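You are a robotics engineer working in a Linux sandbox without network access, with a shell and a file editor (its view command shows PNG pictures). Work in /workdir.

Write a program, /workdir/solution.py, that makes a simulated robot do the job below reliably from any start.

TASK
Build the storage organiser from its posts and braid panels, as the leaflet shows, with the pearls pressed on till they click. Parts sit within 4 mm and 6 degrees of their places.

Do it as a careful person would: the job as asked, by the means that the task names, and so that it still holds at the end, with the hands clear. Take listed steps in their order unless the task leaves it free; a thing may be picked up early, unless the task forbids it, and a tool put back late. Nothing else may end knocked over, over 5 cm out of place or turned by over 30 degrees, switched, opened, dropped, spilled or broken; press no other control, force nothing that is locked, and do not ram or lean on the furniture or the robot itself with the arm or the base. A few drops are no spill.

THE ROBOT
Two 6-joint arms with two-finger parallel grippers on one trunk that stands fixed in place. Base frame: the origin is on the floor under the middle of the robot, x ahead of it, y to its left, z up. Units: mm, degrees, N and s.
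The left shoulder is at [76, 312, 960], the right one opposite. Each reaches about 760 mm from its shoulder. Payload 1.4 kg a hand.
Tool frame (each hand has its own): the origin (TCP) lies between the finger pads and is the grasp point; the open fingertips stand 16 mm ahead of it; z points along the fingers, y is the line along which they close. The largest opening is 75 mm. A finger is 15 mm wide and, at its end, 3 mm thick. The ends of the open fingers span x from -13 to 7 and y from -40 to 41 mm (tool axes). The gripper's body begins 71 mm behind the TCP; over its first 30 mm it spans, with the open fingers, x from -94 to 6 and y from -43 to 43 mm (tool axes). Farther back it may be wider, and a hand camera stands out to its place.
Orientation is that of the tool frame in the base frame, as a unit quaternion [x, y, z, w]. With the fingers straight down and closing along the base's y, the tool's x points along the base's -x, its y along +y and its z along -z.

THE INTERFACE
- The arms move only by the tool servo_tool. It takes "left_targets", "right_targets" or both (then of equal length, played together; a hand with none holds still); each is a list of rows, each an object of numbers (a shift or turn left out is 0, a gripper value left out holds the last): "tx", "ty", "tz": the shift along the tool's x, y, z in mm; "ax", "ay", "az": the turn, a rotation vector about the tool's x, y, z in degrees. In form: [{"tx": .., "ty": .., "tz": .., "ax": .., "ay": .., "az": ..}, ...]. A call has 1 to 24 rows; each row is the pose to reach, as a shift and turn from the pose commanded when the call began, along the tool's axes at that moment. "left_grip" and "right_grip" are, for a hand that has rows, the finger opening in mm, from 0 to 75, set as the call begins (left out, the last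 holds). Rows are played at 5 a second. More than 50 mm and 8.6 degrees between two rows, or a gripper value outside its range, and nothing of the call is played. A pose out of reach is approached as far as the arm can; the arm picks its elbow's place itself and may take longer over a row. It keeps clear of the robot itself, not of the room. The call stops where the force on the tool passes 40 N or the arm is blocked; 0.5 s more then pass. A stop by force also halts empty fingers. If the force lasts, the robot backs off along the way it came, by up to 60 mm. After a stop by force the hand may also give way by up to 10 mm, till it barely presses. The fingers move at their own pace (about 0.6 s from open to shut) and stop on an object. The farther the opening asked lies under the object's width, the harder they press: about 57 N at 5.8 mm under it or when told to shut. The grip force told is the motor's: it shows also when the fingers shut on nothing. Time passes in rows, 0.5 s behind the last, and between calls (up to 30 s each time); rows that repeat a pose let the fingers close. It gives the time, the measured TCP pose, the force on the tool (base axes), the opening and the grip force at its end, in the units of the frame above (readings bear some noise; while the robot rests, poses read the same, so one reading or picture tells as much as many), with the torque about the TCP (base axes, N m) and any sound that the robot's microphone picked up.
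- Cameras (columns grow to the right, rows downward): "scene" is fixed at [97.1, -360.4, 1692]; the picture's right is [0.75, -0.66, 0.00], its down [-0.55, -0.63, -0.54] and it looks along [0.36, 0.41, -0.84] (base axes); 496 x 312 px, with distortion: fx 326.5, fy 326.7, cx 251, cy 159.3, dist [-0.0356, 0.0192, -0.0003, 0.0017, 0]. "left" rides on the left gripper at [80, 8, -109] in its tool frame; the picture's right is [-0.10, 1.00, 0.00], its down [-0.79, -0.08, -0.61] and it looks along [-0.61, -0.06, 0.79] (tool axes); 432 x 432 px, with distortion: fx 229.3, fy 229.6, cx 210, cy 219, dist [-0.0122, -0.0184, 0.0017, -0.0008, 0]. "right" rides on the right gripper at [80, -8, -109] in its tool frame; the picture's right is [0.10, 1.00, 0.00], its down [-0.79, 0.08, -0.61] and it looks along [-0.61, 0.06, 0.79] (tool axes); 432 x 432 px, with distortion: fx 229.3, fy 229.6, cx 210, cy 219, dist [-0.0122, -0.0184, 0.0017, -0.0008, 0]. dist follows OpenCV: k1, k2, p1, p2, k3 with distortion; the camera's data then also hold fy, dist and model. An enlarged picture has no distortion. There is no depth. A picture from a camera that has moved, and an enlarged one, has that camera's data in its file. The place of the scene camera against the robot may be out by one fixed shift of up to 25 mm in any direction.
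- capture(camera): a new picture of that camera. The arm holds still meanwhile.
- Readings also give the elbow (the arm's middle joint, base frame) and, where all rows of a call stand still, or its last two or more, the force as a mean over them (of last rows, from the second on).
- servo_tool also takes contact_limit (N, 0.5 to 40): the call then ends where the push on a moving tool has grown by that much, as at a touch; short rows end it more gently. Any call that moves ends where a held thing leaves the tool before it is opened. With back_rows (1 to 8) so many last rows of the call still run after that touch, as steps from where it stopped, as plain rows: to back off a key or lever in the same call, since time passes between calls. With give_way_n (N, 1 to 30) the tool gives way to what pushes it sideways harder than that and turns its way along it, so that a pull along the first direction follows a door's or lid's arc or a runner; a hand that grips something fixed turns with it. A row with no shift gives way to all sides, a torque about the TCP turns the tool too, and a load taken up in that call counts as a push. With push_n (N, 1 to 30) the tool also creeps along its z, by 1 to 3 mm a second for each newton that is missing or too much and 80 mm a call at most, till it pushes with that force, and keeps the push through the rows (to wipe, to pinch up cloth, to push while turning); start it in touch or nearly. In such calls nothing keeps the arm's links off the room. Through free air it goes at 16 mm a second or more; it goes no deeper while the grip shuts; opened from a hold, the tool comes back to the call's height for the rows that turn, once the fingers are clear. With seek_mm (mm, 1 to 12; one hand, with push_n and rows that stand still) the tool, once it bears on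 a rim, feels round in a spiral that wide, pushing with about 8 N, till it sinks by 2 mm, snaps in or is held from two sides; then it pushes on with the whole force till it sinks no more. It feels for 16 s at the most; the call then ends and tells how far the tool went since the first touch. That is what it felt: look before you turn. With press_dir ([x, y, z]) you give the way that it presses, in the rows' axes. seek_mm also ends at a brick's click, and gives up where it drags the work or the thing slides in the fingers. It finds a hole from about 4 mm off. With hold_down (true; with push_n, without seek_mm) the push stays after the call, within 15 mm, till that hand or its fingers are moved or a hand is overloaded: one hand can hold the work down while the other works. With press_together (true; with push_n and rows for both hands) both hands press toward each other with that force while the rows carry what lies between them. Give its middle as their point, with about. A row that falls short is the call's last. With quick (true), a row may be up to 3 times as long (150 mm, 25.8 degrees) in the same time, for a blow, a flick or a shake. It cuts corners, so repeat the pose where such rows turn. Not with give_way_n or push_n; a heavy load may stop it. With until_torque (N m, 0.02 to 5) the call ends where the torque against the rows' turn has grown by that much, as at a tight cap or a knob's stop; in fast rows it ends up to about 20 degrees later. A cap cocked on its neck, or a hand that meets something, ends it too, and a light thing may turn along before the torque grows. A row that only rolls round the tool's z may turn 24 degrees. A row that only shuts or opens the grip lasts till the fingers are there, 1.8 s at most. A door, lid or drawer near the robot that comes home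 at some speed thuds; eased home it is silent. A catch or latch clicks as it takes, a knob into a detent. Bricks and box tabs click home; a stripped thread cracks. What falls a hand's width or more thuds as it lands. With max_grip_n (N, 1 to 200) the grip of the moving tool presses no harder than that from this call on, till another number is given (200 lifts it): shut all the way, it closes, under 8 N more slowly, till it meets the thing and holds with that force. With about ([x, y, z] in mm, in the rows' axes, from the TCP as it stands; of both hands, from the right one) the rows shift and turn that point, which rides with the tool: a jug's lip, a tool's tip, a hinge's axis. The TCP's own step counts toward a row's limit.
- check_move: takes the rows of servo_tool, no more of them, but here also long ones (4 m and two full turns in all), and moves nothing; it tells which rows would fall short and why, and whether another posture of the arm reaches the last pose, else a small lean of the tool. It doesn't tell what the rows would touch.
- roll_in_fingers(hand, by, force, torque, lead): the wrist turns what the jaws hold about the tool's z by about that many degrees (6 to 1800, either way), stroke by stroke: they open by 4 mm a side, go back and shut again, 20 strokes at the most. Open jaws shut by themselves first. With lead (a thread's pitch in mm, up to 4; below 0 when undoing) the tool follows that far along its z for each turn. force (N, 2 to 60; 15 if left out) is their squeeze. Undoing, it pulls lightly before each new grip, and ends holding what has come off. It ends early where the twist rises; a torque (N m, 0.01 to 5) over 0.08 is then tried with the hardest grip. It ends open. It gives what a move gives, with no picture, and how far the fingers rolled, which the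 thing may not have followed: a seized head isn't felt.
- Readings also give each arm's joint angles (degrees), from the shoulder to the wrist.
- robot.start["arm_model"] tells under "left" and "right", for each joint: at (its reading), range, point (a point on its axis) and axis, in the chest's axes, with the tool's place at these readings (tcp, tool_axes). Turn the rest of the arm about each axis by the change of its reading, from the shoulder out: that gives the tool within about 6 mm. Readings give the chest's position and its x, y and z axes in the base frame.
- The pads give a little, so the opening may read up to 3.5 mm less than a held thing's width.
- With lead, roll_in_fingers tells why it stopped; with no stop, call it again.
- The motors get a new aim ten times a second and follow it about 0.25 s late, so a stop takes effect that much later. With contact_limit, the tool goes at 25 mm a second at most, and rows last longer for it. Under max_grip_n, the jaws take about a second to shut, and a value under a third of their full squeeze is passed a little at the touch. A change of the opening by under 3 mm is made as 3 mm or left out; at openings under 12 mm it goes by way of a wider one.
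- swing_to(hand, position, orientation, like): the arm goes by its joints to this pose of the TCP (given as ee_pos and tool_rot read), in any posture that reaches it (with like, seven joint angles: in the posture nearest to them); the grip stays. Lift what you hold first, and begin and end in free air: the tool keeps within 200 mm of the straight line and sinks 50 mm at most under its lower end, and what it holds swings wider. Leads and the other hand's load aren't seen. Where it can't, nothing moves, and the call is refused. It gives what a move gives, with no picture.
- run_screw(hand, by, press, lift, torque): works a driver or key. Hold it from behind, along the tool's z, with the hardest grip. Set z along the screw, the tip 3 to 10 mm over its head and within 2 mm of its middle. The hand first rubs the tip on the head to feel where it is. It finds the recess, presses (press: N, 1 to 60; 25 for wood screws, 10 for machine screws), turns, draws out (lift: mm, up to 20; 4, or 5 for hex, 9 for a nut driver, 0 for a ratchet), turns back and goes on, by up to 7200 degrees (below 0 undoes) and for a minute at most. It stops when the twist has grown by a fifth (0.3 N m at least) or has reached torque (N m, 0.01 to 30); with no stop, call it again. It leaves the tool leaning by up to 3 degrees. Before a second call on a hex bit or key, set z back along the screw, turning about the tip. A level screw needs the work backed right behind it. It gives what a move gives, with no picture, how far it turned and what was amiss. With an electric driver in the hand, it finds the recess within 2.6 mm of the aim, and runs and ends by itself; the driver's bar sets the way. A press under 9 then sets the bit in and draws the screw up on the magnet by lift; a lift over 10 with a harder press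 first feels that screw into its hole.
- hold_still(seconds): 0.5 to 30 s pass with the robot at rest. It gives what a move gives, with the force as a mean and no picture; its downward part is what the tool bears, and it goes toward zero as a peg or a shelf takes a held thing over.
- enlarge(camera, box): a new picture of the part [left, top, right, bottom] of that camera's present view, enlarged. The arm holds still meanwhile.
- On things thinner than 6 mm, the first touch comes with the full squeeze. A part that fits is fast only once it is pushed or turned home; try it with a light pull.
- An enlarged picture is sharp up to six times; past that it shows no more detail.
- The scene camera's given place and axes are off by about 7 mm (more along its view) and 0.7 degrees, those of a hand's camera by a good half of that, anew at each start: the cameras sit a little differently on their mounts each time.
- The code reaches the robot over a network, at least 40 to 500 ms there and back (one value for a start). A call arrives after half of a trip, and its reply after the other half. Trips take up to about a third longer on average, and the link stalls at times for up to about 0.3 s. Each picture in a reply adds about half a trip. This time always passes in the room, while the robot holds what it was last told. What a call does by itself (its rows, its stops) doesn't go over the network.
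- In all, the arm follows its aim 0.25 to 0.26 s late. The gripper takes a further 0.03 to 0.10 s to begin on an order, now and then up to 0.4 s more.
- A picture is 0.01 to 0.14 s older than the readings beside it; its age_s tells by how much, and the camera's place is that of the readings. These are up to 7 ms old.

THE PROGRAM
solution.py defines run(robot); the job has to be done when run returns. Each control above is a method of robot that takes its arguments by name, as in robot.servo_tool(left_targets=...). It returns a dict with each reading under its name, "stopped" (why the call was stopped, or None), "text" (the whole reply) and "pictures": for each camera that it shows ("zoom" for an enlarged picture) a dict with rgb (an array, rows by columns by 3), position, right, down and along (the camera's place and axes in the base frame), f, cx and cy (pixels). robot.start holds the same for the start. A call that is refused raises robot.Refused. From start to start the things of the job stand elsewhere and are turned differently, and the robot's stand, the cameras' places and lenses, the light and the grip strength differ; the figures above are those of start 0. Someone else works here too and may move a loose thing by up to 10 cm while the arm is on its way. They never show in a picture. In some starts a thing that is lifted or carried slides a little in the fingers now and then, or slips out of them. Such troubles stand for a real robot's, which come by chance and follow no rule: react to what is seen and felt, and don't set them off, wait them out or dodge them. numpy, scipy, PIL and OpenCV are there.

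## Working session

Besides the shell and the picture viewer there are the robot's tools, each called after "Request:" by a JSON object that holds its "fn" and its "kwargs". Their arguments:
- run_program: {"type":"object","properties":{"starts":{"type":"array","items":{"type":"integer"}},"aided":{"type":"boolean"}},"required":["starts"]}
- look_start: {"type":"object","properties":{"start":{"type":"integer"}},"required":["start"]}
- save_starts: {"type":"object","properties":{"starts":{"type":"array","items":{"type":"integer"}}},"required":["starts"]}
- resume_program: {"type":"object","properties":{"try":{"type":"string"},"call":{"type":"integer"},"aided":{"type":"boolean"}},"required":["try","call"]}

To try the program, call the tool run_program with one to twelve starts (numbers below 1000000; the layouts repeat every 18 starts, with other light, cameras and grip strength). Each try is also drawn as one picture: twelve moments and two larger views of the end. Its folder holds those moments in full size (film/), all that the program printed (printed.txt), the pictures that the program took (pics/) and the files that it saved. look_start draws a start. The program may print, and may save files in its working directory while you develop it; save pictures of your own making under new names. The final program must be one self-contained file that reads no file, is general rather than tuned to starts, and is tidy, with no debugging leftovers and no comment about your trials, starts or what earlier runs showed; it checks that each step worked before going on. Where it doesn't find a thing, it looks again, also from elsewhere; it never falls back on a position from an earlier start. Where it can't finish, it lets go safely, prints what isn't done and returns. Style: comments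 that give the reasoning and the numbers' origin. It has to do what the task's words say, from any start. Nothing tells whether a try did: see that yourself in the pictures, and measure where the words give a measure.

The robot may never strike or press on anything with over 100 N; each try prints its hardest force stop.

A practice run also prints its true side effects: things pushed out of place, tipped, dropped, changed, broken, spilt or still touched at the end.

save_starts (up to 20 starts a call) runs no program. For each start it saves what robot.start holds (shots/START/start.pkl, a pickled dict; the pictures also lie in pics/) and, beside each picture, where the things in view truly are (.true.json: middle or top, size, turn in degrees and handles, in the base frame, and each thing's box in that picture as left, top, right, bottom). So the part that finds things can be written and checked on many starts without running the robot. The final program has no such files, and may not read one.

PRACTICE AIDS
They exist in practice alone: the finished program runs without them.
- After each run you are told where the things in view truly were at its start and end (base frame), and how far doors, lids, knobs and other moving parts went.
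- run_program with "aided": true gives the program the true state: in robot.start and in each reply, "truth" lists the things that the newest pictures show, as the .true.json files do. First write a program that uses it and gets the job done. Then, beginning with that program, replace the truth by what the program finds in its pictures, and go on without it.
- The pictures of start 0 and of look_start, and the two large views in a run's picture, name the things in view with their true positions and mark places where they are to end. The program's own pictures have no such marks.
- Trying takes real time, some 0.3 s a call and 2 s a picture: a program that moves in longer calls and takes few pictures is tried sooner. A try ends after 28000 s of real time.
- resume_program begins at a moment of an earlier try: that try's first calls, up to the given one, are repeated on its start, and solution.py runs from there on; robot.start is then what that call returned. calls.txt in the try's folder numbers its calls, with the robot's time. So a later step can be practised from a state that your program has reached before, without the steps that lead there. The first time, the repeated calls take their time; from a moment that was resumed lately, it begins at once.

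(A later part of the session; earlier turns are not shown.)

```bash
cd /workdir && cat src/g_find.py
```

```text
# ---------------------------------------------------------------- finding things


def rectified(picture, xs, ys, z, camera=None):
    """The picture's colours on a level grid, and which of them it really shows."""
    points = np.stack(np.broadcast_arrays(xs[:, None], ys[None], z), -1).astype(float)
    local = apply(inv(picture.camera if camera is None else camera), points)
    uv = picture.pixels(local)
    seen = picture.inside(uv) & (local[..., 2] > 30)
    seen[seen] = ~picture.hidden(apply(picture.camera, local[seen]), [], 4)
    return picture.sample(uv), seen


def spot_plate(picture, shape, pitches):
    """The likeliest pose of a light plate on the dark board; the camera's pitch may be off."""
    step, rim, top = 3.0, 14, BOARD_Z + shape.height
    xs, ys = np.arange(150, 850, step), np.arange(-450, 650, step)
    reach = np.ceil(np.hypot(*shape.half[:2]) / step + 5) * step
    x, y = np.meshgrid(*[np.arange(-reach, reach + 1, step)] * 2, indexing="ij")
    best = (-np.inf, None)
    for pitch in pitches:
        camera = picture.camera @ pose(rot=turn((pitch, 0, 0)))
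        rgb, seen = rectified(picture, xs, ys, top, camera)
        light = np.log(rgb[..., 0] + 15)
        light = (np.clip(light - np.median(light[seen]), -0.6, 0.6) * seen).astype(np.float32)
        for yaw in range(-45, 46, 3):
            c, s = np.cos(np.radians(yaw)), np.sin(np.radians(yaw))
            out = np.maximum(abs(c * x + s * y) - shape.half[0], abs(c * y - s * x) - shape.half[1])
            band = np.abs(out) < rim
            template = -np.sign(out) * band
            match = cv2.matchTemplate(light, (template - band * template[band].mean()).astype(np.float32), cv2.TM_CCORR)
            i, j = np.unravel_index(match.argmax(), match.shape)
            if match[i, j] > best[0]:
                best = (match[i, j], picture.camera @ inv(camera) @ flat(xs[i] + reach, ys[j] + reach, top, yaw))
    return best[1]


def sight_plate(calibration, picture, shape, guess, reach):
    """Fits a plate's holes near guess; if they are there, the calibration learns from it."""
    plate = Body(shape, guess)
    turns = [guess @ pose(rot=turn((0, lean, yaw))) for yaw in (-3, 0, 3) for lean in (-3, 0, 3)]
    search([picture], plate, turns if reach > 10 else [guess], grid(reach, 2), 2)
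    fit = Fit([picture]).tie(plate, [15, 15, 15, 4, 4, 4]).solve((5, 3, 2, 1.5, 1))
    share, count = fit.support[plate]
    if share < 0.7 or count < 70:
        return False
    calibration.add(picture, plate, fit.information)
    return True


def aimed(arm, eye, target, swivel=0.0, lean=0.0):
    """A pose within reach whose camera, near eye, has target in the clear part of its picture."""
    for _ in range(40):
        sight = np.asarray(target, float) - eye
        tilt = np.degrees(np.arctan2(np.hypot(*sight[:2]), -sight[2])) - 20
        rot = tool_axes(np.degrees(np.arctan2(sight[1], sight[0])) + swivel, tilt, lean)
        tool = pose(eye - rot @ camera_mount(arm.side)[:3, 3], rot)
        if arm.room(tool) > 8 and eye[0] > 150:
            break
        eye = eye + 0.1 * (np.array([230, 300 * arm.side, 1060]) - eye)
    return tool


def viewpoint(arm, target, across, obstacles, other_joints):
    """Where a free hand's camera best watches target, looking along the level direction across."""
    mount, points, options = camera_mount(arm.side), hand_points(arm.width), []
    for azimuth, elevation, distance, aside in itertools.product(
            range(-150, 151, 15), (20, 30, 40, 50), (200, 250, 300, 360), (-25, 0, 25)):
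        sight = turn((0, 0, azimuth)) @ turn((0, elevation, 0)) @ EX
        rot = tool_axes(azimuth + aside, 70 - elevation)
        tool = pose(target - distance * sight - rot @ mount[:3, 3], rot)
        cost = distance / 300 + elevation / 60 + abs(aside) / 200 + 0.7 / (abs(sight @ across) + 0.05)
        # It stays on its own side, and in front of its shoulder.
        if (tool[1, 3] - target[1]) * arm.side > 0 and backed(tool, TOOL_LENGTH)[0, 3] > 170:
            options.append((cost, tool))
    for cost, tool in sorted(options, key=lambda option: option[0]):
        if (arm.room(tool) > 6 and obstacles.clearance(apply(tool, points)) > 35
                and all(arms_gap(arm.joints_at(tool), joints, arm.side) > 60 for joints in other_joints)):
            return tool
    raise Trouble("there is no place to watch from")


def locate(pictures, part, reach, others=(), turns=(0,)):
    """Fits a part that rests on the table, near where it was; returns how well it matches."""
    start = part.pose
    middle = apply(start, part.shape.centre)
    frames = [pose(middle) @ flat(0, 0, 0, yaw) @ pose(-middle) @ start for yaw in turns]
    step = max(1.0, reach / 10)
    flat_part = part.shape in (PANEL, DIVIDER)
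    search(pictures, part, frames, grid(reach, step, *start[:3, :2].T, 0) if flat_part else grid(reach, step), step, others)
    level = inv(part.pose) @ pose(apply(part.pose, part.shape.centre))
    height = pose((0, 0, start[2, 3] - part.pose[2, 3])) @ part.pose
    if flat_part:
        fit = Fit(pictures, others).tie(part, [9, 0.5, 0.3, 0.2, 3, 20], height).solve()
    else:
        fit = Fit(pictures, others).tie(part, [9, 9, 1.5, 0.4, 0.4, 20], height, axes=level).solve()
    return fit.support[part]




def outline(pictures, shape, frames, shifts):
    """A large thing such as the board, found by its outline, or None."""
    body = Body(shape, frames[0])
    search(pictures, body, frames, shifts, 10)
    fit = Fit(pictures).tie(body, [20, 20, 0.1, 0.02, 0.02, 5]).solve((9, 6, 4, 3))
    return body if fit.support[body][0] > 0.4 else None


def ground(plates, point):
    """The height of whatever lies under a point."""
    return max([TABLE_Z] + [plate.pose[2, 3] for plate in plates
                            if (np.abs(apply(inv(plate.pose), point)[:2]) < plate.shape.half[:2]).all()])


def votes(pictures, points, others=()):
    """The tints of points in the room, over all pictures that show them. Only what is really there agrees."""
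    total, weights = np.zeros((len(points), 2)), np.full(len(points), 0.3)
    for picture in pictures:
        local = apply(inv(picture.camera), points)
        uv = picture.pixels(local)
        seen = picture.inside(uv) & (local[:, 2] > 30)
        if seen.any():
            seen[seen] = ~picture.hidden(points[seen], others, 4)
            weight = seen * np.minimum(picture.focal[0] / np.linalg.norm(local, axis=1), 1.2) ** 2
            total += weight[:, None] * picture.sample(uv, picture.tints())
            weights += weight
    return (total / weights[:, None]) ** 2


WARM, LEAF = 0, 1
# Per shape: its tint, points that have it, and the turns (degrees) to try when it stands and when it lies.
LOOKS = {DARK_POST: (WARM, [(0, 0, z) for z in (-2, 18, 40, 60)], range(0, 90, 15), range(0, 360, 10)),
         PEARL: (WARM, [(0, 0, 5)], [0], range(0, 360, 24)),
         PANEL: (LEAF, [(0, y, 32) for y in (-22, -14, 14, 22)], range(0, 180, 10), range(0, 180, 10)),
         DIVIDER: (WARM, [(0, y, z) for y in (-29, 29) for z in (25, 60, 95)], range(0, 180, 10), range(0, 360, 10))}


def candidates(pictures, shape, lean, spot, level):
    """Poses at which a shape would rest on this level, cover a spot and agree best with the tints."""
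    tint, marks, *turns = LOOKS[shape]
    half = np.abs(turn((0, lean, 0))) @ shape.half
    cover = grid(half[0] + 6, max(4, half.max() / 9), second_reach=half[1] + 4)
    frames = [flat(*spot[:2], level + half[2], yaw) for yaw in turns[lean > 0]]
    shifts = np.array([cover @ frame[:3, :3].T for frame in frames])
    frames = [frame @ pose(rot=turn((0, lean, 0))) @ pose(-shape.centre) for frame in frames]
    points = np.array([apply(frame, marks) for frame in frames])[:, None] + shifts[:, :, None]
    match = np.sqrt(votes(pictures, points.reshape(-1, 3))[:, tint]).reshape(points.shape[:-1]).mean(2) ** 2
    best = match.max(1)
    chosen = np.argsort(-best)[:6 if half.max() > 2 * half[:2].min() + 25 or lean and shape is not PEARL else None]
    return [shifted(frames[k], shifts[k, match[k].argmax()]) for k in chosen
            if best[k] > max(0.8 * best.max(), (0.27, 0.08)[tint])]


def clearest(pictures, spot, others):
    """The six pictures that show a spot largest and least hidden."""
    points = spot + np.outer([0, 12, 25], EZ)
    pictures = [p for p in pictures if p.inside(p.project(points), 8).any()]
    sizes = [p.scale(spot) * np.mean(p.inside(p.project(points), 8) & ~p.hidden(points, others)) for p in pictures]
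    return [pictures[k] for k in np.argsort(sizes)[:-7:-1] if sizes[k] > 0]


def settle(pictures, part, others):
    """Fits a resting part to several pictures; returns the share of its edges that they bear out."""
    own = [copy.copy(picture) for picture in pictures]
    for picture in own:
        picture.hand = copy.copy(picture.hand)
    level = inv(part.pose) @ pose(apply(part.pose, part.shape.centre))
    # A panel's rows of rope look alike, so its height is not left to the fit.
    height = 0.1 if part.shape is PANEL else 2
    fit = Fit(own, others).tie_hands(1, 0.2).tie(part, [9, 9, height, 0.5, 0.5, 20], axes=level)
    share, count = fit.solve((4, 2.5, 1.5, 1)).support[part]
    return count / (count / max(share, 0.01) + 15 * len(pictures))


def identify(pictures, spot, ways, levels, others):
    """The part that best explains a tinted spot, or None; ways are pairs of a shape and its lean."""
    found, known = [], Obstacles(others)
    for (shape, lean), level in itertools.product(ways, levels):
        frames = [frame for frame in candidates(pictures, shape, lean, spot, level)
                  if known.distances(apply(frame, LOOKS[shape][1])).min() > 0]
        if frames:
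            body = Body(shape, frames[0])
            found.append((search(pictures[:4], body, frames, grid(9, 2.25), 3, others), body))
    found.sort(key=lambda entry: -entry[0])
    found = [(settle(pictures, body, others), body) for score, body in found[:3] if score > max(0.2, 0.75 * found[0][0])]
    share, body = max(found, key=lambda entry: entry[0], default=(0, None))
    DEBUG[:] = found
    if share > 0.5 and known.distances(apply(body.pose, LOOKS[body.shape][1])).min() > 2:
        return body
    return None


def colours(pictures, part, marks, others):
    """Red over green and green over blue (as logarithms) at points of a part, in each picture that shows them."""
    points, seen = apply(part.pose, marks), [(99, 99, 99)]
    for picture in pictures:
        uv = picture.project(points)
        seen += list(picture.sample(uv)[picture.inside(uv) & ~picture.hidden(points, others)])
    return -np.diff(np.log(np.array(seen) + 10))


def shade(pictures, part, others):
    """Above zero for a light post or a red panel, below it for a dark post or a green panel."""
    if part.shape is PANEL:
        face = colours(pictures, part, grid(28, 2, EY, EZ, 10) + 32 * EZ, others)
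        return np.percentile(face[:, 0], (4, 96)).sum() - 0.15
    # Light wood is yellower than dark wood, and the stud is gold.
    wood, stud = (np.median(np.diff(colours(pictures, part, np.outer(heights, EZ), others)))
                  for heights in (range(5, 64, 6), (69, 71, 73)))
    return wood + stud / 2 - 0.15


KINDS = {DARK_POST: ("dark post", "light post"), PANEL: ("green panel", "red panel"),
         PEARL: ("pearl",), DIVIDER: ("divider",)}


def detect(pictures, wanted, area, plates, known):
    """Looks over an area (level points) for parts of the wanted kinds; returns them and any new stands."""
    parts, stands = [], []
    for tint, height, fallen in ((WARM, 8, False), (LEAF, 33, False), (LEAF, 6, True), (WARM, 8, True)):
        spots = area * (1, 1, 0) + (BOARD_Z + height) * EZ
        score = None
        while True:
            ways = [(shape, lean) for shape, kinds in KINDS.items() for lean in (0, 90)
                    if sum(map(wanted.count, kinds)) > sum(part.shape is shape for part in parts)
                    and fallen == (lean > 0 and shape in (PANEL, DIVIDER)) and (tint == WARM or shape is PANEL)]
            if not ways:
                break
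            others = known + parts + stands
            if score is None:
                score = votes(pictures, spots)[:, tint]
                spots, score = spots[score > 0.1], score[score > 0.1]
                near = cKDTree(spots).query_ball_point(spots, 6.5)
                score = np.array([score[k].sum() / 9 for k in near]) * (Obstacles(others).distances(spots) > 6)
            if not len(score) or score.max() < 0.12:
                break
            spot = spots[score.argmax()]
            score[np.linalg.norm(spots - spot, axis=1) < 16] = 0
            clear = clearest(pictures, spot, others)
            part = identify(clear, spot, ways, {ground(plates, spot + d) for d in grid(8, 8)}, others)
            DEBUG2.append((tint, height, spot, part, [(round(float(a), 2), KINDS[b.shape][0][:5], int(lean_of(b.pose) > 45)) for a, b in DEBUG]))
            if part:
                part.shade = shade(clear, part, others) if len(KINDS[part.shape]) > 1 else 0
                parts.append(part)
                new = [part]
                if part.shape in (PANEL, DIVIDER) and is_upright(part) and Obstacles(others).distances(part.pose[None, :3, 3] + 5 * EZ) > 3:
                    stands.append(Body(STAND, part.pose))
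                    new.append(stands[-1])
                # What lies behind the new part only seemed tinted.
                behind = (score > 0.12) & (np.linalg.norm(spots - spot, axis=1) < 170)
                score[behind] = np.minimum(score[behind], votes(pictures, spots[behind], others + new)[:, tint])
                score[Obstacles(new).distances(spots) < 8] = 0
    for shape, kinds in KINDS.items():
        alike = sorted((part for part in parts if part.shape is shape), key=lambda part: part.shade)
        first = np.clip(sum(part.shade < 0 for part in alike), len(alike) - wanted.count(kinds[-1]), wanted.count(kinds[0]))
        for index, part in enumerate(alike):
            part.kind = kinds[0 if index < first else -1]
            part.shape = SHAPES[part.kind]
    return parts, stands


DEBUG, DEBUG2 = [], []
```

```bash
cd /workdir && sed -n 1,400p src/h_job.py
```

```text
# ---------------------------------------------------------------- the job


class Place:
    """Where a part belongs, in the base's frame; it fits there at every multiple of period."""

    def __init__(self, kind, x, y, z, yaw, period):
        self.kind, self.frame, self.period, self.part = kind, flat(x, y, z, yaw), period, None


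def leaflet():
    """The leaflet's steps in their order. Within a step the order is free."""
    half = PITCH / 2
    return [[Place("light post" if y else "dark post", x, y, 0, 0, 90) for x in (half, -half) for y in (-PITCH, 0, PITCH)],
            [Place("red panel", x, y, 0, 0, 180) for x in (half, -half) for y in (half, -half)],
            [Place("green panel", 0, y, 0, 90, 180) for y in (PITCH, -PITCH)],
            [Place("divider", 0, 0, 0, 90, 180)],
            [Place("pearl", x, y, POST_HEIGHT, 0, 15) for x in (half, -half) for y in (-PITCH, PITCH)]]


# Survey views of the left arm: the camera's place and what it looks at, both from the base's
# middle, and a swivel and lean that exercise the wrist. The right arm's are their mirror image.
VIEWS = [((-250, 230, 310), (0, 0), 0, 0), ((-90, 300, 290), (0, 60), 0, 8), ((-260, -10, 260), (0, 60), 10, -8),
         ((-130, 110, 330), (0, 60), -25, 0), ((-270, 140, 215), (0, 40), 0, 10), ((-330, 260, 330), (-110, 250), 0, 0),
         ((-250, 430, 300), (-60, 240), 0, 0), ((-240, 100, 300), (-40, 290), 0, 0),
         ((-130, 280, 310), (60, 290), 0, 0), ((-110, 450, 280), (70, 270), 0, 0)]
WORK_SPOT = np.array([365.0, 20])    # with the base here, both arms reach its places with a hand that leans little


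MOST_SETBACKS = 20
POST_LEAN, POST_AIM = 13.0, 1.8      # so leaned, a tenon's corner that is aimed this far inside dips 2.3 mm into the hole


def on_board(base):
    return flat(*base[:2, 3], BASE_Z, yaw_of(base))


def leaned(hole, signs, inside, depth, lean):
    """A post that leans over one corner of its tenon, which lies so far inside the hole and so deep."""
    signs = np.r_[signs, 0]
    return (hole @ pose(signs * (TENON - inside) - depth * EZ, turn(lean * np.cross(EZ, signs)))
            @ pose(TENON_LENGTH * EZ - signs * TENON))


class Stuck(Exception):
    """The job cannot go on."""


class Job:
    def __init__(self, robot):
        self.robot, self.calibration = robot, Calibration()
        self.arms = self.left, self.right = [Arm(robot, self.calibration, side) for side in (1, -1)]
        self.steps = leaflet()
        self.places = [place for step in self.steps for place in step]
        self.base = self.board = None
        self.fixtures, self.loose = [], []
        self.slide_to = None      # where the base has yet to be slid to
        self.pending = None       # the step that ends the carrying of a held part
        self.origin = None        # where that part was taken from
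        self.focus = None         # where the work is going on
        self.setbacks = self.tries = 0

    # ---- what is where

    def built(self):
        return [place.part for place in self.places if place.part]

    def bodies(self, *without):
        return [b for b in [self.base, *self.fixtures, *self.loose, *self.built()] if b not in without]

    def move_base(self, frame):
        """The base takes along what is built on it."""
        for part in self.built():
            part.pose = frame @ inv(self.base.pose) @ part.pose
        self.base.pose = frame

    def other(self, arm):
        return self.right if arm is self.left else self.left

    def obstacles(self, arm, *without):
        return Obstacles(self.bodies(*without) + [Body(shape, self.other(arm).pose) for shape in HAND_BOXES])

    def view_from(self, arm, tool):
        try:
            arm.swing(arm.joints_at(tool))
        except self.robot.Refused:
            return None
        arm.note(self.robot.hold_still(seconds=0.7))
        return arm.look()

    def calibrate(self):
        """Finds the base and looks at it from many sides, which shows each arm's errors."""
        calibration, pictures, close = self.calibration, [], []
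        for arm in self.arms:
            arm.swing(arm.joints_at(arm.home))
        for arm in self.arms:
            own, mirror = [], np.array([1, arm.side, 1])
            for x, y, tilt in [(362, 100, 20), (330, 0, 10), (400, 200, 25), (420, 50, 30)]:
                picture = self.view_from(arm, pose((x, y * arm.side, 985), tool_axes(0, tilt)))
                if picture:
                    own.append(picture)
                    if sight_plate(calibration, picture, BASE, spot_plate(picture, BASE, (-6, -3, 0, 3, 6)), 18):
                        break
            else:
                raise Trouble("the base is not to be found")
            for index, (eye, target, swivel, lean) in enumerate(VIEWS):
                if index < 4:
                    calibration.solve()
                middle = calibration.plate(BASE)[:3, 3]
                picture = self.view_from(arm, aimed(arm, middle + mirror * eye, middle + mirror * (*target, 0),
                                                    swivel * arm.side, lean * arm.side))
                if picture:
                    own.append(picture)
                    sight_plate(calibration, picture, BASE, calibration.plate(BASE), 18)
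                    if index >= 5:
                        close += [arm.look(frame=[left, 0, left + 216, 216]) for left in (0, 216)]
            arm.swing(arm.joints_at(arm.home))
            calibration.find_mount(own)
            pictures += own
        calibration.solve(2)
        pictures = [calibration.place(picture) for picture in pictures]
        # The spare block is a second landmark, right among the loose parts.
        for picture in pictures:
            if BLOCK in calibration.plates:
                break
            if picture.side > 0:
                sight_plate(calibration, picture, BLOCK, spot_plate(picture, BLOCK, (0,)), 12)
        if BLOCK in calibration.plates:
            calibration.sightings.pop()
            for picture in pictures:
                sight_plate(calibration, picture, BLOCK, calibration.plate(BLOCK), 6)
            calibration.solve(2)
            self.fixtures.append(Body(BLOCK, calibration.plate(BLOCK)))
        self.base = Body(BASE, calibration.plate(BASE))
        return [[calibration.place(picture) for picture in group] for group in (pictures, close)]

    def survey(self):
        whole, close = self.calibrate()
        base = self.base.pose
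        board = outline(whole, BOARD, [flat(*base[:2, 3], BOARD_Z, yaw_of(base) + yaw) for yaw in (0, -3, 3)], grid(100, 10))
        if not board:
            raise Stuck("the work board is not to be found")
        # The leaflet leans back by 30 degrees on a low foot, somewhere behind the board.
        easel = outline(whole, LEAFLET, [board.pose @ flat(275, 0, -3, yaw) @ pose(rot=turn((0, 30, 0)))
                                         for yaw in range(-18, 19, 6)], grid(70, 10, second_reach=220))
        self.board = board
        self.fixtures += [board, easel] if easel else [board]
        self.find(whole + close, apply(board.pose, grid(280, 4, second_reach=480) + 40 * EX))
        self.slide_to = self.work_pose()

    def missing(self):
        """The kinds of the parts whose whereabouts are not known."""
        kinds = [place.kind for place in self.places if not place.part]
        for part in self.loose + [arm.held for arm in self.arms if arm.held]:
            kinds.remove(part.kind)
        return kinds

    def find(self, pictures, area):
        plates = [body for body in self.bodies() if body.shape in (BOARD, BASE, BLOCK)]
        parts, stands = detect(pictures, self.missing(), area, plates, self.bodies(self.board))
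        self.loose += parts
        self.fixtures += stands
        self.trace("found", None, [], [(p.kind, apply(p.pose, p.shape.centre).round().tolist(), int(lean_of(p.pose))) for p in parts], self.missing())

    def look_round(self, centre):
        """Looks at a spot from four sides, forgets the parts that have gone from there, and seeks the missing ones."""
        centre = np.r_[centre[:2], BOARD_Z]
        arm = min(self.arms, key=lambda arm: np.linalg.norm(centre - arm.shoulder) + 1000 * bool(arm.held))
        self.park(self.other(arm))
        back, pictures = unit((arm.shoulder - centre) * (1, 1, 0)), []
        for azimuth, distance, height in ((-55, 170, 250), (0, 190, 240), (55, 170, 250), (0, 60, 290)):
            self.go(arm, aimed(arm, centre + distance * turn((0, 0, azimuth)) @ back + height * EZ, centre), 75)
            pictures += [arm.look(), arm.look(centre, 250)]
        if np.linalg.norm(self.base.pose[:3, 3] - centre) < 170:
            self.find_base(pictures[-2::-2])
        for part in list(self.loose):
            middle, before = apply(part.pose, part.shape.centre), part.pose
            clear = clearest(pictures, middle, self.bodies(part))
            if np.linalg.norm(middle - centre) < 160 and len(clear) > 3:
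                search(clear[:3], part, [before], grid(9, 1.5), 1.5, self.bodies(part))
                if settle(clear, part, self.bodies(part)) < 0.45:
                    self.trace("gone", clear[:2], [part], part.kind, middle)
                    self.loose.remove(part)
        self.find(pictures, centre + grid(220, 4))

    def search_table(self):
        for y, x in itertools.product((300, 60, -180, -380), (-90, 130)):
            if self.missing():
                self.look_round(apply(self.board.pose, (x, y, 0)))
        if self.missing():
            raise Stuck("not to be found: " + ", ".join(self.missing()))

    # ---- carrying

    def go(self, arm, tool, opening=None, make_way=True):
        """Travels to a pose, with the hand and what it holds clear of everything known."""
        points, other = hand_points(max(arm.width, opening or 0)), self.other(arm)
        if arm.held:
            points = np.r_[points, apply(arm.grasp, arm.held.shape.skin())]
        if make_way and any(arms_gap(joints, other.joints, arm.side) < 110
                            for joints in np.linspace(arm.joints, arm.joints_at(tool), 6)[1:]):
            self.park(other)
        up, across, down = route(arm, tool, self.obstacles(arm), points)
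        if up:
            arm.follow(up)
        if not arm.in_step:
            arm.swing(arm.joints)
        arm.follow(across, rest=1 if down else 3, grip=opening)
        if down:
            arm.follow(down, rest=2)

    def park(self, arm):
        if np.linalg.norm(arm.pose[:3, 3] - arm.home[:3, 3]) > 30:
            self.go(arm, arm.home, make_way=False)

    def refind(self, arm, part, reach):
        """Looks closely at a part that is about to be taken; someone may have moved it."""
        middle, before = apply(part.pose, part.shape.centre), part.pose
        picture = arm.look(middle, 2 * np.linalg.norm(part.shape.half) + 2 * reach + 10)
        share, count = locate([picture], part, reach, self.bodies(part), (-8, 0, 8) if reach > 5 else (0,))
        self.trace("refind", [picture], [part], share, count, six_of(inv(before) @ part.pose))
        if share < 0.5 or count < 20:
            part.pose = before
            raise Trouble("the %s is not where it was" % part.kind)

    def take(self, arm, part, grasp):
        middle = part.shape.centre
        offset = grasp.tool[:3, 3] - apply(part.pose, middle)
        self.focus = apply(part.pose, middle)
        self.go(arm, backed(grasp.tool, APPROACH), grasp.opening)
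        before = part.pose
        self.refind(arm, part, 9 if part.shape in (PANEL, DIVIDER) else 15)
        swivel = 0 if part.shape is PEARL and is_upright(part) else turn_of(part.pose[:3, :3] @ before[:3, :3].T)[2]
        tool = flat(*apply(part.pose, middle), swivel) @ pose(offset, grasp.tool[:3, :3])
        arm.line(tool, 10, rest=2)
        reached = arm.pose
        arm.fingers(0, max_grip_n=8 if grasp.skew else 200)
        if abs(arm.width - grasp.width + 1) < 3.5 + grasp.skew / 2:
            self.loose.remove(part)
            self.origin, self.tries = part.pose, 0
            arm.held, arm.grasp = part, pose((inv(reached) @ tool)[:3, 3] * (1, 0, 1)) @ grasp.held
            arm.line(raised(arm, reached, 25), 8)
            if grasp.skew:
                arm.fingers(0, max_grip_n=200)
        self.trace("took", None, [], part.kind, arm.width, six_of(inv(tool) @ reached))
        if abs(arm.width - grasp.width + 1) > 3.5:
            if arm.held:
                arm.line(reached, 8)
                arm.held = None
                self.loose.append(part)
            arm.fingers(grasp.opening)
            arm.line(backed(reached, APPROACH), 10)
            raise Trouble("the fingers did not get the %s" % part.kind)

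    def release(self, arm, spare=16):
        part, arm.held, self.pending = arm.held, None, None
        part.pose = arm.pose @ arm.grasp
        arm.fingers(min(75, arm.width + spare))
        return part

    def landmarks(self):
        return [self.base] + [place.part for place in self.steps[0] if place.part]

    def base_fit(self, pictures, others, frame, sigma):
        """A fit of the base, which lies at frame within sigma, and of its posts, which have some play."""
        fit = Fit(pictures, others).tie(self.base, sigma, frame)
        for place in self.steps[0]:
            if place.part:
                quarters = round(yaw_of(inv(self.base.pose) @ place.part.pose) / 90)
                fit.tie(place.part, [0.4, 0.4, 0.2, 1, 1, 3], place.frame @ flat(0, 0, 0, 90 * quarters), to=self.base)
        return fit

    def find_base(self, pictures):
        """Makes sure where the base is; it is loose, and may have been shoved or moved."""
        before, others = on_board(self.base.pose), self.built()
        for reach, step, turns in ((8, 2, (0, -3, 3)), (112, 4, range(-32, 33, 4))):
            matches = []
            for yaw in turns:
                self.move_base(before @ flat(0, 0, 0, yaw))
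                shift, score = best_shift(pictures[:3], self.landmarks()[:1 if reach > 50 else None], grid(reach, step), step, others)
                matches.append((score, shifted(self.base.pose, shift)))
            self.move_base(max(matches, key=lambda match: match[0])[1])
            fit = self.base_fit(pictures, others, self.base.pose, [9, 9, 0.2, 0.1, 0.1, 5]).tie_hands(1.5, 0.3)
            share, count = fit.solve((4, 2.5, 1.5, 1)).borne_out(self.landmarks())
            self.trace("find base", pictures[:3], self.landmarks(), share, count, six_of(inv(before) @ self.base.pose))
            if share > 0.6 and count > 60:
                return True
        self.move_base(before)
        return False

    def inspect(self, arm, point, size, reach, watched=False, needed=8):
        """Measures the held part against the base and its posts, all in the same pictures.

        The base is then put where this posture sees it. If watched, the other hand looks too.
        A small reach (mm) means that this has just been done, and only refines it.
        """
        pictures = [a.look(point, size) for a in (arm, self.other(arm))[:1 + watched]]
        hands, part, before = [picture.hand for picture in pictures], arm.held, self.base.pose
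        landmarks, others, slack = self.landmarks(), self.built() + hands, min(1, reach / 6)
        if part:
            part.pose = hands[0].pose @ arm.grasp
            others.append(part)
        shift = best_shift(pictures[:1], landmarks, across_sight(pictures[0], point, reach, 1), 1, others)[0]
        self.move_base(shifted(before, shift))
        fit = self.base_fit(pictures, others, on_board(before) if slack == 1 else before,
                            slack * np.array([4, 4, 1.2, 0.25, 0.25, 1]) * max(1, reach / 9))
        if watched:
            fit.tie(hands[1], [3, 3, 2, 0.3, 0.3, 0.3], shown=False)
            shift = best_shift(pictures[1:], landmarks, across_sight(pictures[1], point, 10, 1), 1, others)[0]
            hands[1].pose = shifted(hands[1].pose, -shift)
        if part:
            # The pads leave a part free to slide and turn in their own plane only.
            fit.solve((2, 1.2))
            turns = np.arange(-4, 5) * 0.4 * reach if slack == 1 or watched else [0]
            search(pictures, part, [hands[0].pose @ pose(rot=turn((0, a, 0))) @ arm.grasp for a in sorted(turns, key=abs)],
                   grid(reach, 1, *hands[0].pose[:3, [0, 2]].T), 1, others)
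            fit.tie(part, slack * np.array([2.5, 0.8, 2.5, 0.8, 2, 0.8]), to=hands[0], axes=inv(arm.grasp))
        fit.solve((2, 1.3, 0.8, 0.6))
        share, count = fit.borne_out(landmarks)
        self.trace("inspect", pictures, fit.shown, "%.2f %d" % (share, count), "%.2f %d" % fit.support.get(part, (0, 0)), six_of(inv(before) @ self.base.pose), six_of(inv(arm.grasp) @ inv(hands[0].pose) @ part.pose) if part else "")
        if count < needed or needed and share < 0.5 or part and fit.support[part][0] < 0.5:
            self.move_base(before)
            if reach < 15:
                return self.inspect(arm, point, 300, 16, watched, needed)
            raise Trouble("the base or the held part is not as expected")
        if part:
            arm.grasp = inv(hands[0].pose) @ part.pose
        for place in self.places[len(self.steps[0]):]:
            if place.part:
                place.part.pose = self.base.pose @ place.frame

    def drag(self, arm, hole, goal):
        """Slides the base to goal by the gripped post, which stands in a hole."""
        start, grip = self.base.pose, inv(self.base.pose) @ arm.pose
        shift = goal[:3, 3] - start[:3, 3]
        # The base slides at about 5 N, which the soft joints must be led by.
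        lead = arm.bias(hole, 3 * unit(shift) - 1.5 * EZ)
        path = arm.straight(arm.pose, goal @ grip, 5)
        for first in range(0, len(path), 4):
            leg = path[first:first + 4]
            arm.play([joints + lead for joints in leg] + [leg[-1] + lead])
            lead = np.clip(lead + 0.5 * (leg[-1] - arm.joints), -12, 12)
        arm.play([arm.joints + share * (arm.command - arm.joints) for share in (0.6, 0.3, 0, 0)])
        moved = arm.pose @ inv(grip)
        self.move_base(on_board(moved))

    # ---- posts

    def post_goals(self, places):
        def goals(grasp):
            # Pressing down shoves the foot away from under the wrist, so that side's corner goes first.
            wrist = apply(inv(grasp.held), WRIST)[:2]
            for place, yaw, signs in itertools.product(places, range(0, 360, 90), CORNERS):
                if (wrist * signs).max() < 25:
                    hole = self.base.pose @ place.frame @ flat(0, 0, 0, yaw)
                    poses = [leaned(hole, signs, POST_AIM, 0, POST_LEAN), hole, shifted(hole, 35 * EZ)]
                    yield (place, yaw, signs), [p @ inv(grasp.held) for p in poses], 2 * places.index(place)
        return goals

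    def insert_post(self, arm, place, yaw, signs):
        """Neither tenon nor hole is chamfered, and the play is 1 mm, so the post goes in corner first."""
        corner = np.r_[TENON * np.array(signs), -TENON_LENGTH]

        def hole():
            return self.base.pose @ place.frame @ flat(0, 0, 0, yaw)

        def tool(inside, depth, lean):
            return leaned(hole(), signs, inside, depth, lean) @ inv(arm.grasp)

        def tip():
            return apply(arm.grasp, [corner])

        def where():
            return (TENON - apply(inv(hole()) @ arm.pose, tip()[0]) * (*signs, 1)) - TENON * EZ

        def depth():
            return where()[2]

        def lower(to):
            arm.play([arm.command + arm.dip(hole()[:3, 3], to - depth())] * 3)

        self.go(arm, tool(POST_AIM, -16, POST_LEAN))
        for attempt in range(4):
            for gap, size, reach in ((7, 220, 7), (4, 70, 2))[attempt % 2:]:
                arm.poise(tool(POST_AIM, 0, POST_LEAN), tip(), gap, 2.5)
                self.inspect(arm, apply(hole(), 8 * EZ), size, reach)
            if np.abs(arm.misses(tool(POST_AIM, 0, POST_LEAN), tip())[0, :2]).max() > 1:
                arm.poise(tool(POST_AIM, 0, POST_LEAN), tip(), 3, 1)
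            log = [where()]
            # The corner dips in without bearing on the rim, where friction would hold it.
            lower(1.9)
            log += [where(), arm.force[2]]
            if depth() < 1.2:
                lower(1.9)
                log += [where()]
            # The soft wrist draws it into the hole's corner, and keeps it there while the post is set upright.
            push = arm.bias(hole()[:3, 3], 1.5 * hole()[:3, :2] @ signs) * WRIST_ONLY
            arm.play([np.where(WRIST_ONLY, arm.joints + share * push, arm.command) for share in (0.5, 1, 1)])
            log += ["side", where()]
            lower(4.5)
```

```bash
cd /workdir && sed -n 400,770p src/h_job.py
```

```text
            lower(4.5)
            log += ["down", where(), arm.force[2]]
            if depth() > 3 and where()[:2].min() > -3:
                arm.play([arm.joints_at(tool(0, 4.5 + 2.5 * t, POST_LEAN * (1 - t))) + 0.7 * push
                          for t in (0.15, 0.3, 0.45, 0.6, 0.8, 1, 1)])
                log += ["up", where()]
            if depth() > 3.2:
                press = arm.bias(hole()[:3, 3], -4 * EZ) * WRIST_ONLY
                arm.play([arm.joints_at(tool(0, d, 0)) + press for d in (9, 12, 15, 15.5, 15.5)])
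                log += ["home", where(), arm.force[2]]
            self.trace("post", None, [], apply(inv(arm.grasp), WRIST)[:2] * signs, *log)
            if depth() > 10:
                return self.fitted(arm, place, yaw)
            arm.line(shifted(arm.pose, (12 + depth()) * EZ), 6)
        raise Trouble("the post does not go into its hole")

    def fitted(self, arm, place, yaw):
        """Makes sure that a part is home, lets go of it and draws the hand away."""
        part, frame = arm.held, place.frame @ flat(0, 0, 0, yaw)
        arm.relax()
        if part.shape is not PEARL:
            self.inspect(arm, apply(self.base.pose @ frame, 30 * EZ), 200, 3, part.shape in (PANEL, DIVIDER), needed=0)
            error = six_of(inv(self.base.pose @ frame) @ part.pose)
            self.trace("seated", None, [], error)
            if np.abs(error[:3]).max() > 3.5 or np.abs(error[3:]).max() > 8:
                raise Trouble("the %s does not sit in its place" % part.kind)
        self.release(arm)
        part.pose, place.part = self.base.pose @ frame, part
        arm.line(backed(arm.pose, APPROACH), 12)

    # ---- panels

    def post_near(self, point):
        return min((place.part for place in self.steps[0] if place.part),
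                   key=lambda post: np.linalg.norm(post.pose[:3, 3] - point))

    def mouth(self, place):
        """Where a panel's foot meets the grooves of its two posts, which have some play."""
        frame, ends = self.base.pose @ place.frame, []
        for sign in (-1, 1):
            post = self.post_near(apply(frame, (0, sign * PITCH / 2, 0))).pose
            inward = min(np.r_[post[:3, :2].T, -post[:3, :2].T], key=lambda axis: sign * axis @ frame[:3, 1])
            ends.append(apply(post, POST_HEIGHT * EZ) + (CORE + 1) * inward)
        along = ends[1] - ends[0]
        return flat(*np.mean(ends, 0), np.degrees(np.arctan2(-along[0], along[1])))

    def panel_goals(self, places):
        def goals(grasp):
            for place, yaw in itertools.product(places, (0, 180)):
                tool = self.base.pose @ place.frame @ flat(0, 0, 0, yaw) @ inv(grasp.held)
                yield (place, yaw), [shifted(tool, height * EZ) for height in (0, 40, POST_HEIGHT + 22)], 0
        return goals

    def watch(self, arm, place):
        """A hand's own camera sees a panel edge on, so the other hand's looks at its face."""
        frame, other = self.base.pose @ place.frame, self.other(arm)
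        way = [arm.joints_at(shifted(arm.pose, -depth * EZ)) for depth in (0, 45, 90)]
        self.go(other, viewpoint(other, apply(frame, POST_HEIGHT * EZ), frame[:3, 0], Obstacles(self.bodies()), way),
                75, make_way=False)

    def insert_panel(self, arm, place, yaw):
        """The grooves catch a panel from about 1.5 mm off, so it is set over them to 0.6 mm."""
        ends = np.array([(0, -PANEL_HALF, 0), (0, PANEL_HALF, 0)])

        def tool(height):
            return shifted(self.mouth(place), height * EZ) @ flat(0, 0, 0, yaw) @ inv(arm.grasp)

        def heights():
            return apply(inv(self.mouth(place)) @ arm.pose @ arm.grasp, ends)[:, 2]

        def look(reach):
            return self.inspect(arm, apply(self.mouth(place), 8 * EZ), 150, reach, watched=True)

        self.go(arm, tool(22))
        self.watch(arm, place)
        look(9)
        for attempt in range(6):
            arm.poise(tool(0), apply(arm.grasp, ends), 6, 1)
            look(3)
            if np.abs(arm.misses(tool(0), apply(arm.grasp, ends))[:, :2]).max() > 0.6:
                arm.poise(tool(0), apply(arm.grasp, ends), 6, 0.6)
            miss = arm.misses(tool(0), apply(arm.grasp, ends))
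            arm.play([arm.command + arm.dip(self.mouth(place)[:3, 3], heights().min() + 3.5)] * 3)
            h1 = heights()
            if heights().max() < -0.5:
                arm.line(tool(-8), 2, rest=1)
                h2 = heights()
                look(3)
                self.trace("panel", None, [], miss[:, :2].ravel(), h1, h2, heights())
                if heights().max() < -4:
                    break
            self.trace("panel failed", None, [], miss[:, :2].ravel(), h1)
            arm.line(shifted(arm.pose, (14 - heights().min()) * EZ), 5)
        else:
            raise Trouble("the %s does not go into its grooves" % place.kind)
        arm.line(tool(-POST_HEIGHT - 1.5), 7, rest=2)
        self.trace("panel home", None, [], heights(), arm.force)
        self.fitted(arm, place, yaw)

    # ---- pearls

    def pearl_goals(self, places):
        def goals(grasp):
            # A steep hand would have to press with its soft wrist.
            if -grasp.held[2, 2] > np.cos(np.radians(38)):
                for place, yaw in itertools.product(places, range(0, 360, 30)):
                    tool = self.base.pose @ place.frame @ flat(0, 0, 0, yaw) @ inv(grasp.held)
                    lever = tool[:2, :3] @ WRIST
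                    yield (place, yaw), [tool, shifted(tool, 30 * EZ)], np.hypot(*lever) / 10 + 3 * places.index(place)
        return goals

    def press_pearl(self, arm, place, yaw):
        """The socket finds the stud from about 2.5 mm off, and clicks on under 10 to 20 N."""
        post = self.post_near(apply(self.base.pose, place.frame[:3, 3]))

        def seat(height):
            return apply(post.pose, (POST_HEIGHT + height) * EZ)

        def tool(height):
            return flat(*seat(height), yaw_of(self.base.pose) + yaw) @ inv(arm.grasp)

        def height():
            return apply(inv(post.pose) @ arm.pose, arm.grasp[:3, 3])[2] - POST_HEIGHT

        self.go(arm, tool(25))
        self.inspect(arm, seat(10), 200, 8)
        arm.heard = ""
        for attempt in range(6):
            arm.poise(tool(STUD_HEIGHT), [arm.grasp[:3, 3]], 5, 1.5)
            self.inspect(arm, seat(10), 90, 2.5)
            if np.abs(arm.misses(tool(STUD_HEIGHT), [arm.grasp[:3, 3]])[0, :2]).max() > 0.9:
                arm.poise(tool(STUD_HEIGHT), [arm.grasp[:3, 3]], 5, 0.9)
            self.trace("pearl over", None, [], arm.misses(tool(STUD_HEIGHT), [arm.grasp[:3, 3]])[0], height())
            arm.play([arm.command + arm.dip(seat(0), height() - 4.5)] * 3)
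            arm.line(tool(0), 2, rest=1)
            self.trace("pearl down", None, [], height(), arm.force)
            for force in (9, 15, 21, 28, 36) if height() < 4 else ():
                # The wrist is led by a little less, as its friction helps it hold.
                arm.play([arm.joints_at(tool(0)) + arm.bias(seat(0), -force * EZ) * (1, 1, 1, 0.8, 0.8, 0.8)] * 4)
                self.trace("press", None, [], force, height(), arm.force, arm.heard)
                if "snap" in arm.heard:
                    arm.play([arm.joints_at(tool(0))] * 3)
                    return self.fitted(arm, place, yaw)
            arm.line(tool(22), 5)
        raise Trouble("the pearl does not click on")

    # ---- setting parts aside

    def free_spots(self, arm, part):
        """A few places on the board with room round them, at a handy distance from the shoulder."""
        spots = apply(self.board.pose, grid(135, 15, second_reach=405))
        room = Obstacles(self.bodies(part, self.board) + self.way()).distances(spots + 5 * EZ)
        room -= np.hypot(*part.shape.half[:2]) if is_upright(part) else part.shape.half[2]
        cost = np.abs(np.hypot(*(spots[:, :2] - arm.shoulder[:2]).T) - 380) / 10 + np.maximum(60 - room, 0) / 2
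        cost[room < 12] = np.inf
        chosen = []
        while len(chosen) < 5 and cost.min() < np.inf:
            chosen.append((spots[cost.argmin()], cost.min()))
            cost[np.linalg.norm(spots - chosen[-1][0], axis=1) < 55] = np.inf
        return chosen

    def standing_goals(self, arm, part):
        """A pearl rights itself from a lean of 30 degrees; up to 14 are used."""
        spots = self.free_spots(arm, part)

        def goals(grasp):
            closing = grasp.held[1, :3]
            for lean in (0, 7, -7, 14, -14):
                frame = pose(COLLAR_RADIUS * np.sin(np.radians(abs(lean))) * EZ, turn(lean * closing))
                if abs(closing[2]) < 0.2 and (frame @ inv(grasp.held))[2, 2] < -0.55:
                    for (spot, cost), yaw in itertools.product(spots, range(0, 360, 30)):
                        rest = flat(*spot, yaw)
                        tool = rest @ frame @ inv(grasp.held)
                        yield (rest @ frame, rest), [tool, backed(tool, 35)], cost + abs(lean)
        return goals

    def handy_goals(self, arm, part):
        """The part rests as it did, but nearer. If it lies, then so that a hand that leans back can take it."""
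        obstacles, middle, rests = Obstacles(self.bodies(part)), apply(part.pose, part.shape.centre), []
        start = shifted(part.pose, (np.abs(part.pose[2, :3]) @ part.shape.half) * EZ - middle)
        for (spot, cost), yaw in itertools.product(self.free_spots(arm, part), range(0, 360, 20)):
            rest = flat(*spot, yaw) @ start
            if not is_upright(part):
                tool = pose(apply(rest, 0.65 * part.shape.height * EZ),
                            tool_axes(np.degrees(np.arctan2(rest[1, 2], rest[0, 2])), -35))
                tools = [backed(tool, distance) for distance in (6, APPROACH)]
                cost += reach_cost(arm, tools) + gap_cost(obstacles.hand_gap(tools, 40))
            if cost < np.inf:
                rests.append((rest, cost))

        def goals(grasp):
            for rest, cost in rests:
                tool = rest @ inv(grasp.held)
                yield (rest, rest), [tool, backed(tool, 35)], cost
        return goals

    def set_down(self, arm, goal, rest):
        tool = goal @ inv(arm.grasp)
        self.go(arm, shifted(tool, 20 * EZ))
        arm.line(shifted(tool, -2.5 * EZ), 4, rest=2)
        self.trace("set", None, [], six_of(inv(tool) @ arm.pose), arm.force)
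        arm.relax()
        part = self.release(arm, 24)
        part.pose = shifted(rest, (part.pose[:3, 3] - goal[:3, 3]) * (1, 1, 0))
        self.loose.append(part)
        arm.line(backed(arm.pose, APPROACH), 10)

    # ---- bringing the base within reach

    def work_pose(self):
        """The pose nearest to WORK_SPOT that the base can slide to, staying on the board and off the fixtures."""
        fixtures = Obstacles([body for body in self.fixtures if body is not self.board])
        rim = grid(BASE.half[0], 10, second_reach=BASE.half[1])

        def free(shift):
            end = apply(self.base.pose, rim) + shift
            # The corner posts, on which the pearls are pressed, stay over the board.
            return ((np.abs(apply(inv(self.board.pose), end)[:, :2]) < BOARD.half[:2] + 6).all()
                    and all(fixtures.distances(end - share * shift - 8 * EZ).min() > 10 for share in (0, 0.25, 0.5, 0.75)))

        def cost(shift):
            return np.linalg.norm((self.base.pose[:2, 3] + shift[:2] - WORK_SPOT) * (1, 0.7)) + 0.2 * abs(shift[1])

        shift = next(filter(free, sorted(grid(200, 5, second_reach=35), key=cost)), np.zeros(3))
        return shifted(self.base.pose, shift) if cost(np.zeros(3)) > cost(shift) + 35 else None

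    def way(self):
        """The room that the base still has to pass through."""
        if self.slide_to is None:
            return []
        shift = self.slide_to[:3, 3] - self.base.pose[:3, 3]
        return [Body(BASE, shifted(self.base.pose, share * shift)) for share in (0, 0.5, 1)]

    def slide_base(self, post):
        """Takes hold of a post that stands in the base, and draws the base along by it."""
        shift = self.slide_to[:3, 3] - self.base.pose[:3, 3]

        def goals(grasp):
            yield (), [shifted(grasp.tool, shift)], 10 * grasp.skew
        plans = [(arm, plan(arm, post, goals, Obstacles(self.bodies(post)))) for arm in self.arms]
        arm, grasp = min(plans, key=lambda entry: entry[1].cost + 10 * (entry[0] is self.right) if entry[1] else np.inf)
        if grasp:
            self.focus = self.base.pose[:3, 3]
            self.go(arm, backed(grasp.tool, APPROACH), grasp.opening)
            self.inspect(arm, post.pose[:3, 3], 220, 8)
            arm.line(post.pose @ inv(grasp.held), 10, rest=2)
            arm.fingers(0, max_grip_n=200)
            self.drag(arm, post.pose[:3, 3], shifted(self.base.pose, shift))
            arm.fingers(grasp.opening)
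            arm.line(backed(arm.pose, APPROACH), 12)
            self.slide_to, self.focus = None, self.base.pose[:3, 3]
            self.inspect(arm, post.pose[:3, 3], 260, 20)
        self.slide_to = None

    # ---- what to do next

    def move_for(self, part, places, clearing):
        """The most direct way on for a part that is not too chancy, as cost, arm, grasp and last step."""
        def ways(arm):
            if part.shape in (PANEL, DIVIDER):
                yield self.panel_goals(places), self.insert_panel, 0
                return
            if part.shape is not PEARL:
                yield self.post_goals(places), self.insert_post, 0
            elif places and is_upright(part):
                yield self.pearl_goals(places), self.press_pearl, 0
            elif clearing or not is_upright(part):
                yield self.standing_goals(arm, part), self.set_down, 0
            # Other parts go first, as that may make room, but a lying post needs the base still bare.
            yield self.handy_goals(arm, part), self.set_down, 60 * (part.shape is PEARL or is_upright(part))

        arms = sorted(self.arms, key=lambda arm: np.linalg.norm(part.pose[:3, 3] - arm.shoulder))
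        arms = [arm for arm in arms if np.linalg.norm(part.pose[:2, 3] - arm.shoulder[:2]) < 740]
        best = (np.inf,)
        for options in zip(*map(ways, arms)):
            for arm, (goals, finish, extra) in zip(arms, options):
                grasp = plan(arm, part, goals, Obstacles(self.bodies(part)))
                if grasp and grasp.cost + extra < best[0]:
                    best = (grasp.cost + extra, arm, grasp, finish)
                if best[0] < 85 + 20 * part.moves:
                    return best
        return best

    def advance(self, parts, places, clearing=False):
        """Takes one of the parts to one of the places, or else a step on its way there."""
        def urgency(part):
            # Parts that lie or stand far off need a steep hand, for which there is more room early on.
            return -min(np.linalg.norm(part.pose[:3, 3] - arm.shoulder) for arm in self.arms) \
                - 300 * (is_upright(part) == (part.shape is PEARL))

        best = (np.inf,)
        for part in sorted(parts, key=urgency):
            move = self.move_for(part, [place for place in places if place.kind == part.kind], clearing)
            if move[0] < best[0]:
                best = (*move, part)
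            if best[0] < 62:
                break
        if best[0] == np.inf or best[-1].moves > 4:
            raise Stuck("no grasp takes the %s on" % parts[0].kind)
        cost, arm, grasp, finish, part = best
        self.trace("PLAN", None, [], part.kind, apply(part.pose, part.shape.centre).round(), int(lean_of(part.pose)), arm.name, finish.__name__, "cost %d tilt %d skew %d" % (cost, lean_of(grasp.tool @ pose(rot=turn((180, 0, 0)))), grasp.skew), grasp.goal[0].frame[:2, 3] if finish != self.set_down else grasp.goal[1][:2, 3].round())
        part.moves += 1
        self.pending = functools.partial(finish, arm, *grasp.goal)
        self.take(arm, part, grasp)

    def open_places(self):
        """The empty places of the first step that is not complete."""
        return next(filter(None, ([place for place in step if not place.part] for step in self.steps)), [])

    def step(self):
        places = self.open_places()
        if self.pending:
            self.pending()
        elif self.missing():
            self.search_table()
        elif self.slide_to is not None:
            anchor = min(self.steps[0], key=lambda place: np.hypot(*place.frame[:2, 3]) + place.frame[0, 3] / 9)
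            way = Obstacles(self.way())
            blocking = [part for part in self.loose if part.shape not in (PANEL, DIVIDER)
                        and way.distances(apply(part.pose, part.shape.skin())).min() < 14]
            if not anchor.part:
                parts = [part for part in self.loose if part.kind == anchor.kind]
                self.advance([part for part in parts if part in blocking]
                             or [part for part in parts if is_upright(part)] or parts, [anchor])
            elif blocking:
                self.advance(blocking, places, clearing=True)
            else:
                self.slide_base(anchor.part)
        else:
            self.advance([part for part in self.loose if any(part.kind == place.kind for place in places)], places)

    def recover(self):
        """After a mishap the place is looked over anew. A part that is still in the fingers is tried again."""
        reply = self.robot.hold_still(seconds=1)
        for arm in self.arms:
            arm.note(reply)
            if arm.held and arm.width < 2:
                self.trace("LOST", None, [], arm.held.kind, arm.pose[:3, 3])
                arm.held, self.focus = None, arm.pose[:3, 3]
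            elif arm.held:
                self.tries += 1
                self.focus = self.base.pose[:3, 3]
                if self.tries > 2 and arm.held.shape not in (PANEL, DIVIDER):
                    self.pending = functools.partial(self.set_down, arm, self.origin, self.origin)
        if not any(arm.held for arm in self.arms):
            self.pending = None
        if self.focus is not None:
            self.look_round(self.focus)

    def build(self):
        self.survey()
        troubled = False
        while self.open_places():
            try:
                if troubled:
                    self.recover()
                troubled = False
                self.step()
            except (Trouble, self.robot.Refused) as trouble:
                self.setbacks, troubled = self.setbacks + 1, True
                self.trace("TROUBLE", None, [], trouble)
                if self.setbacks > MOST_SETBACKS:
                    raise Stuck(str(trouble))
        for arm in self.arms:
            self.park(arm)
```

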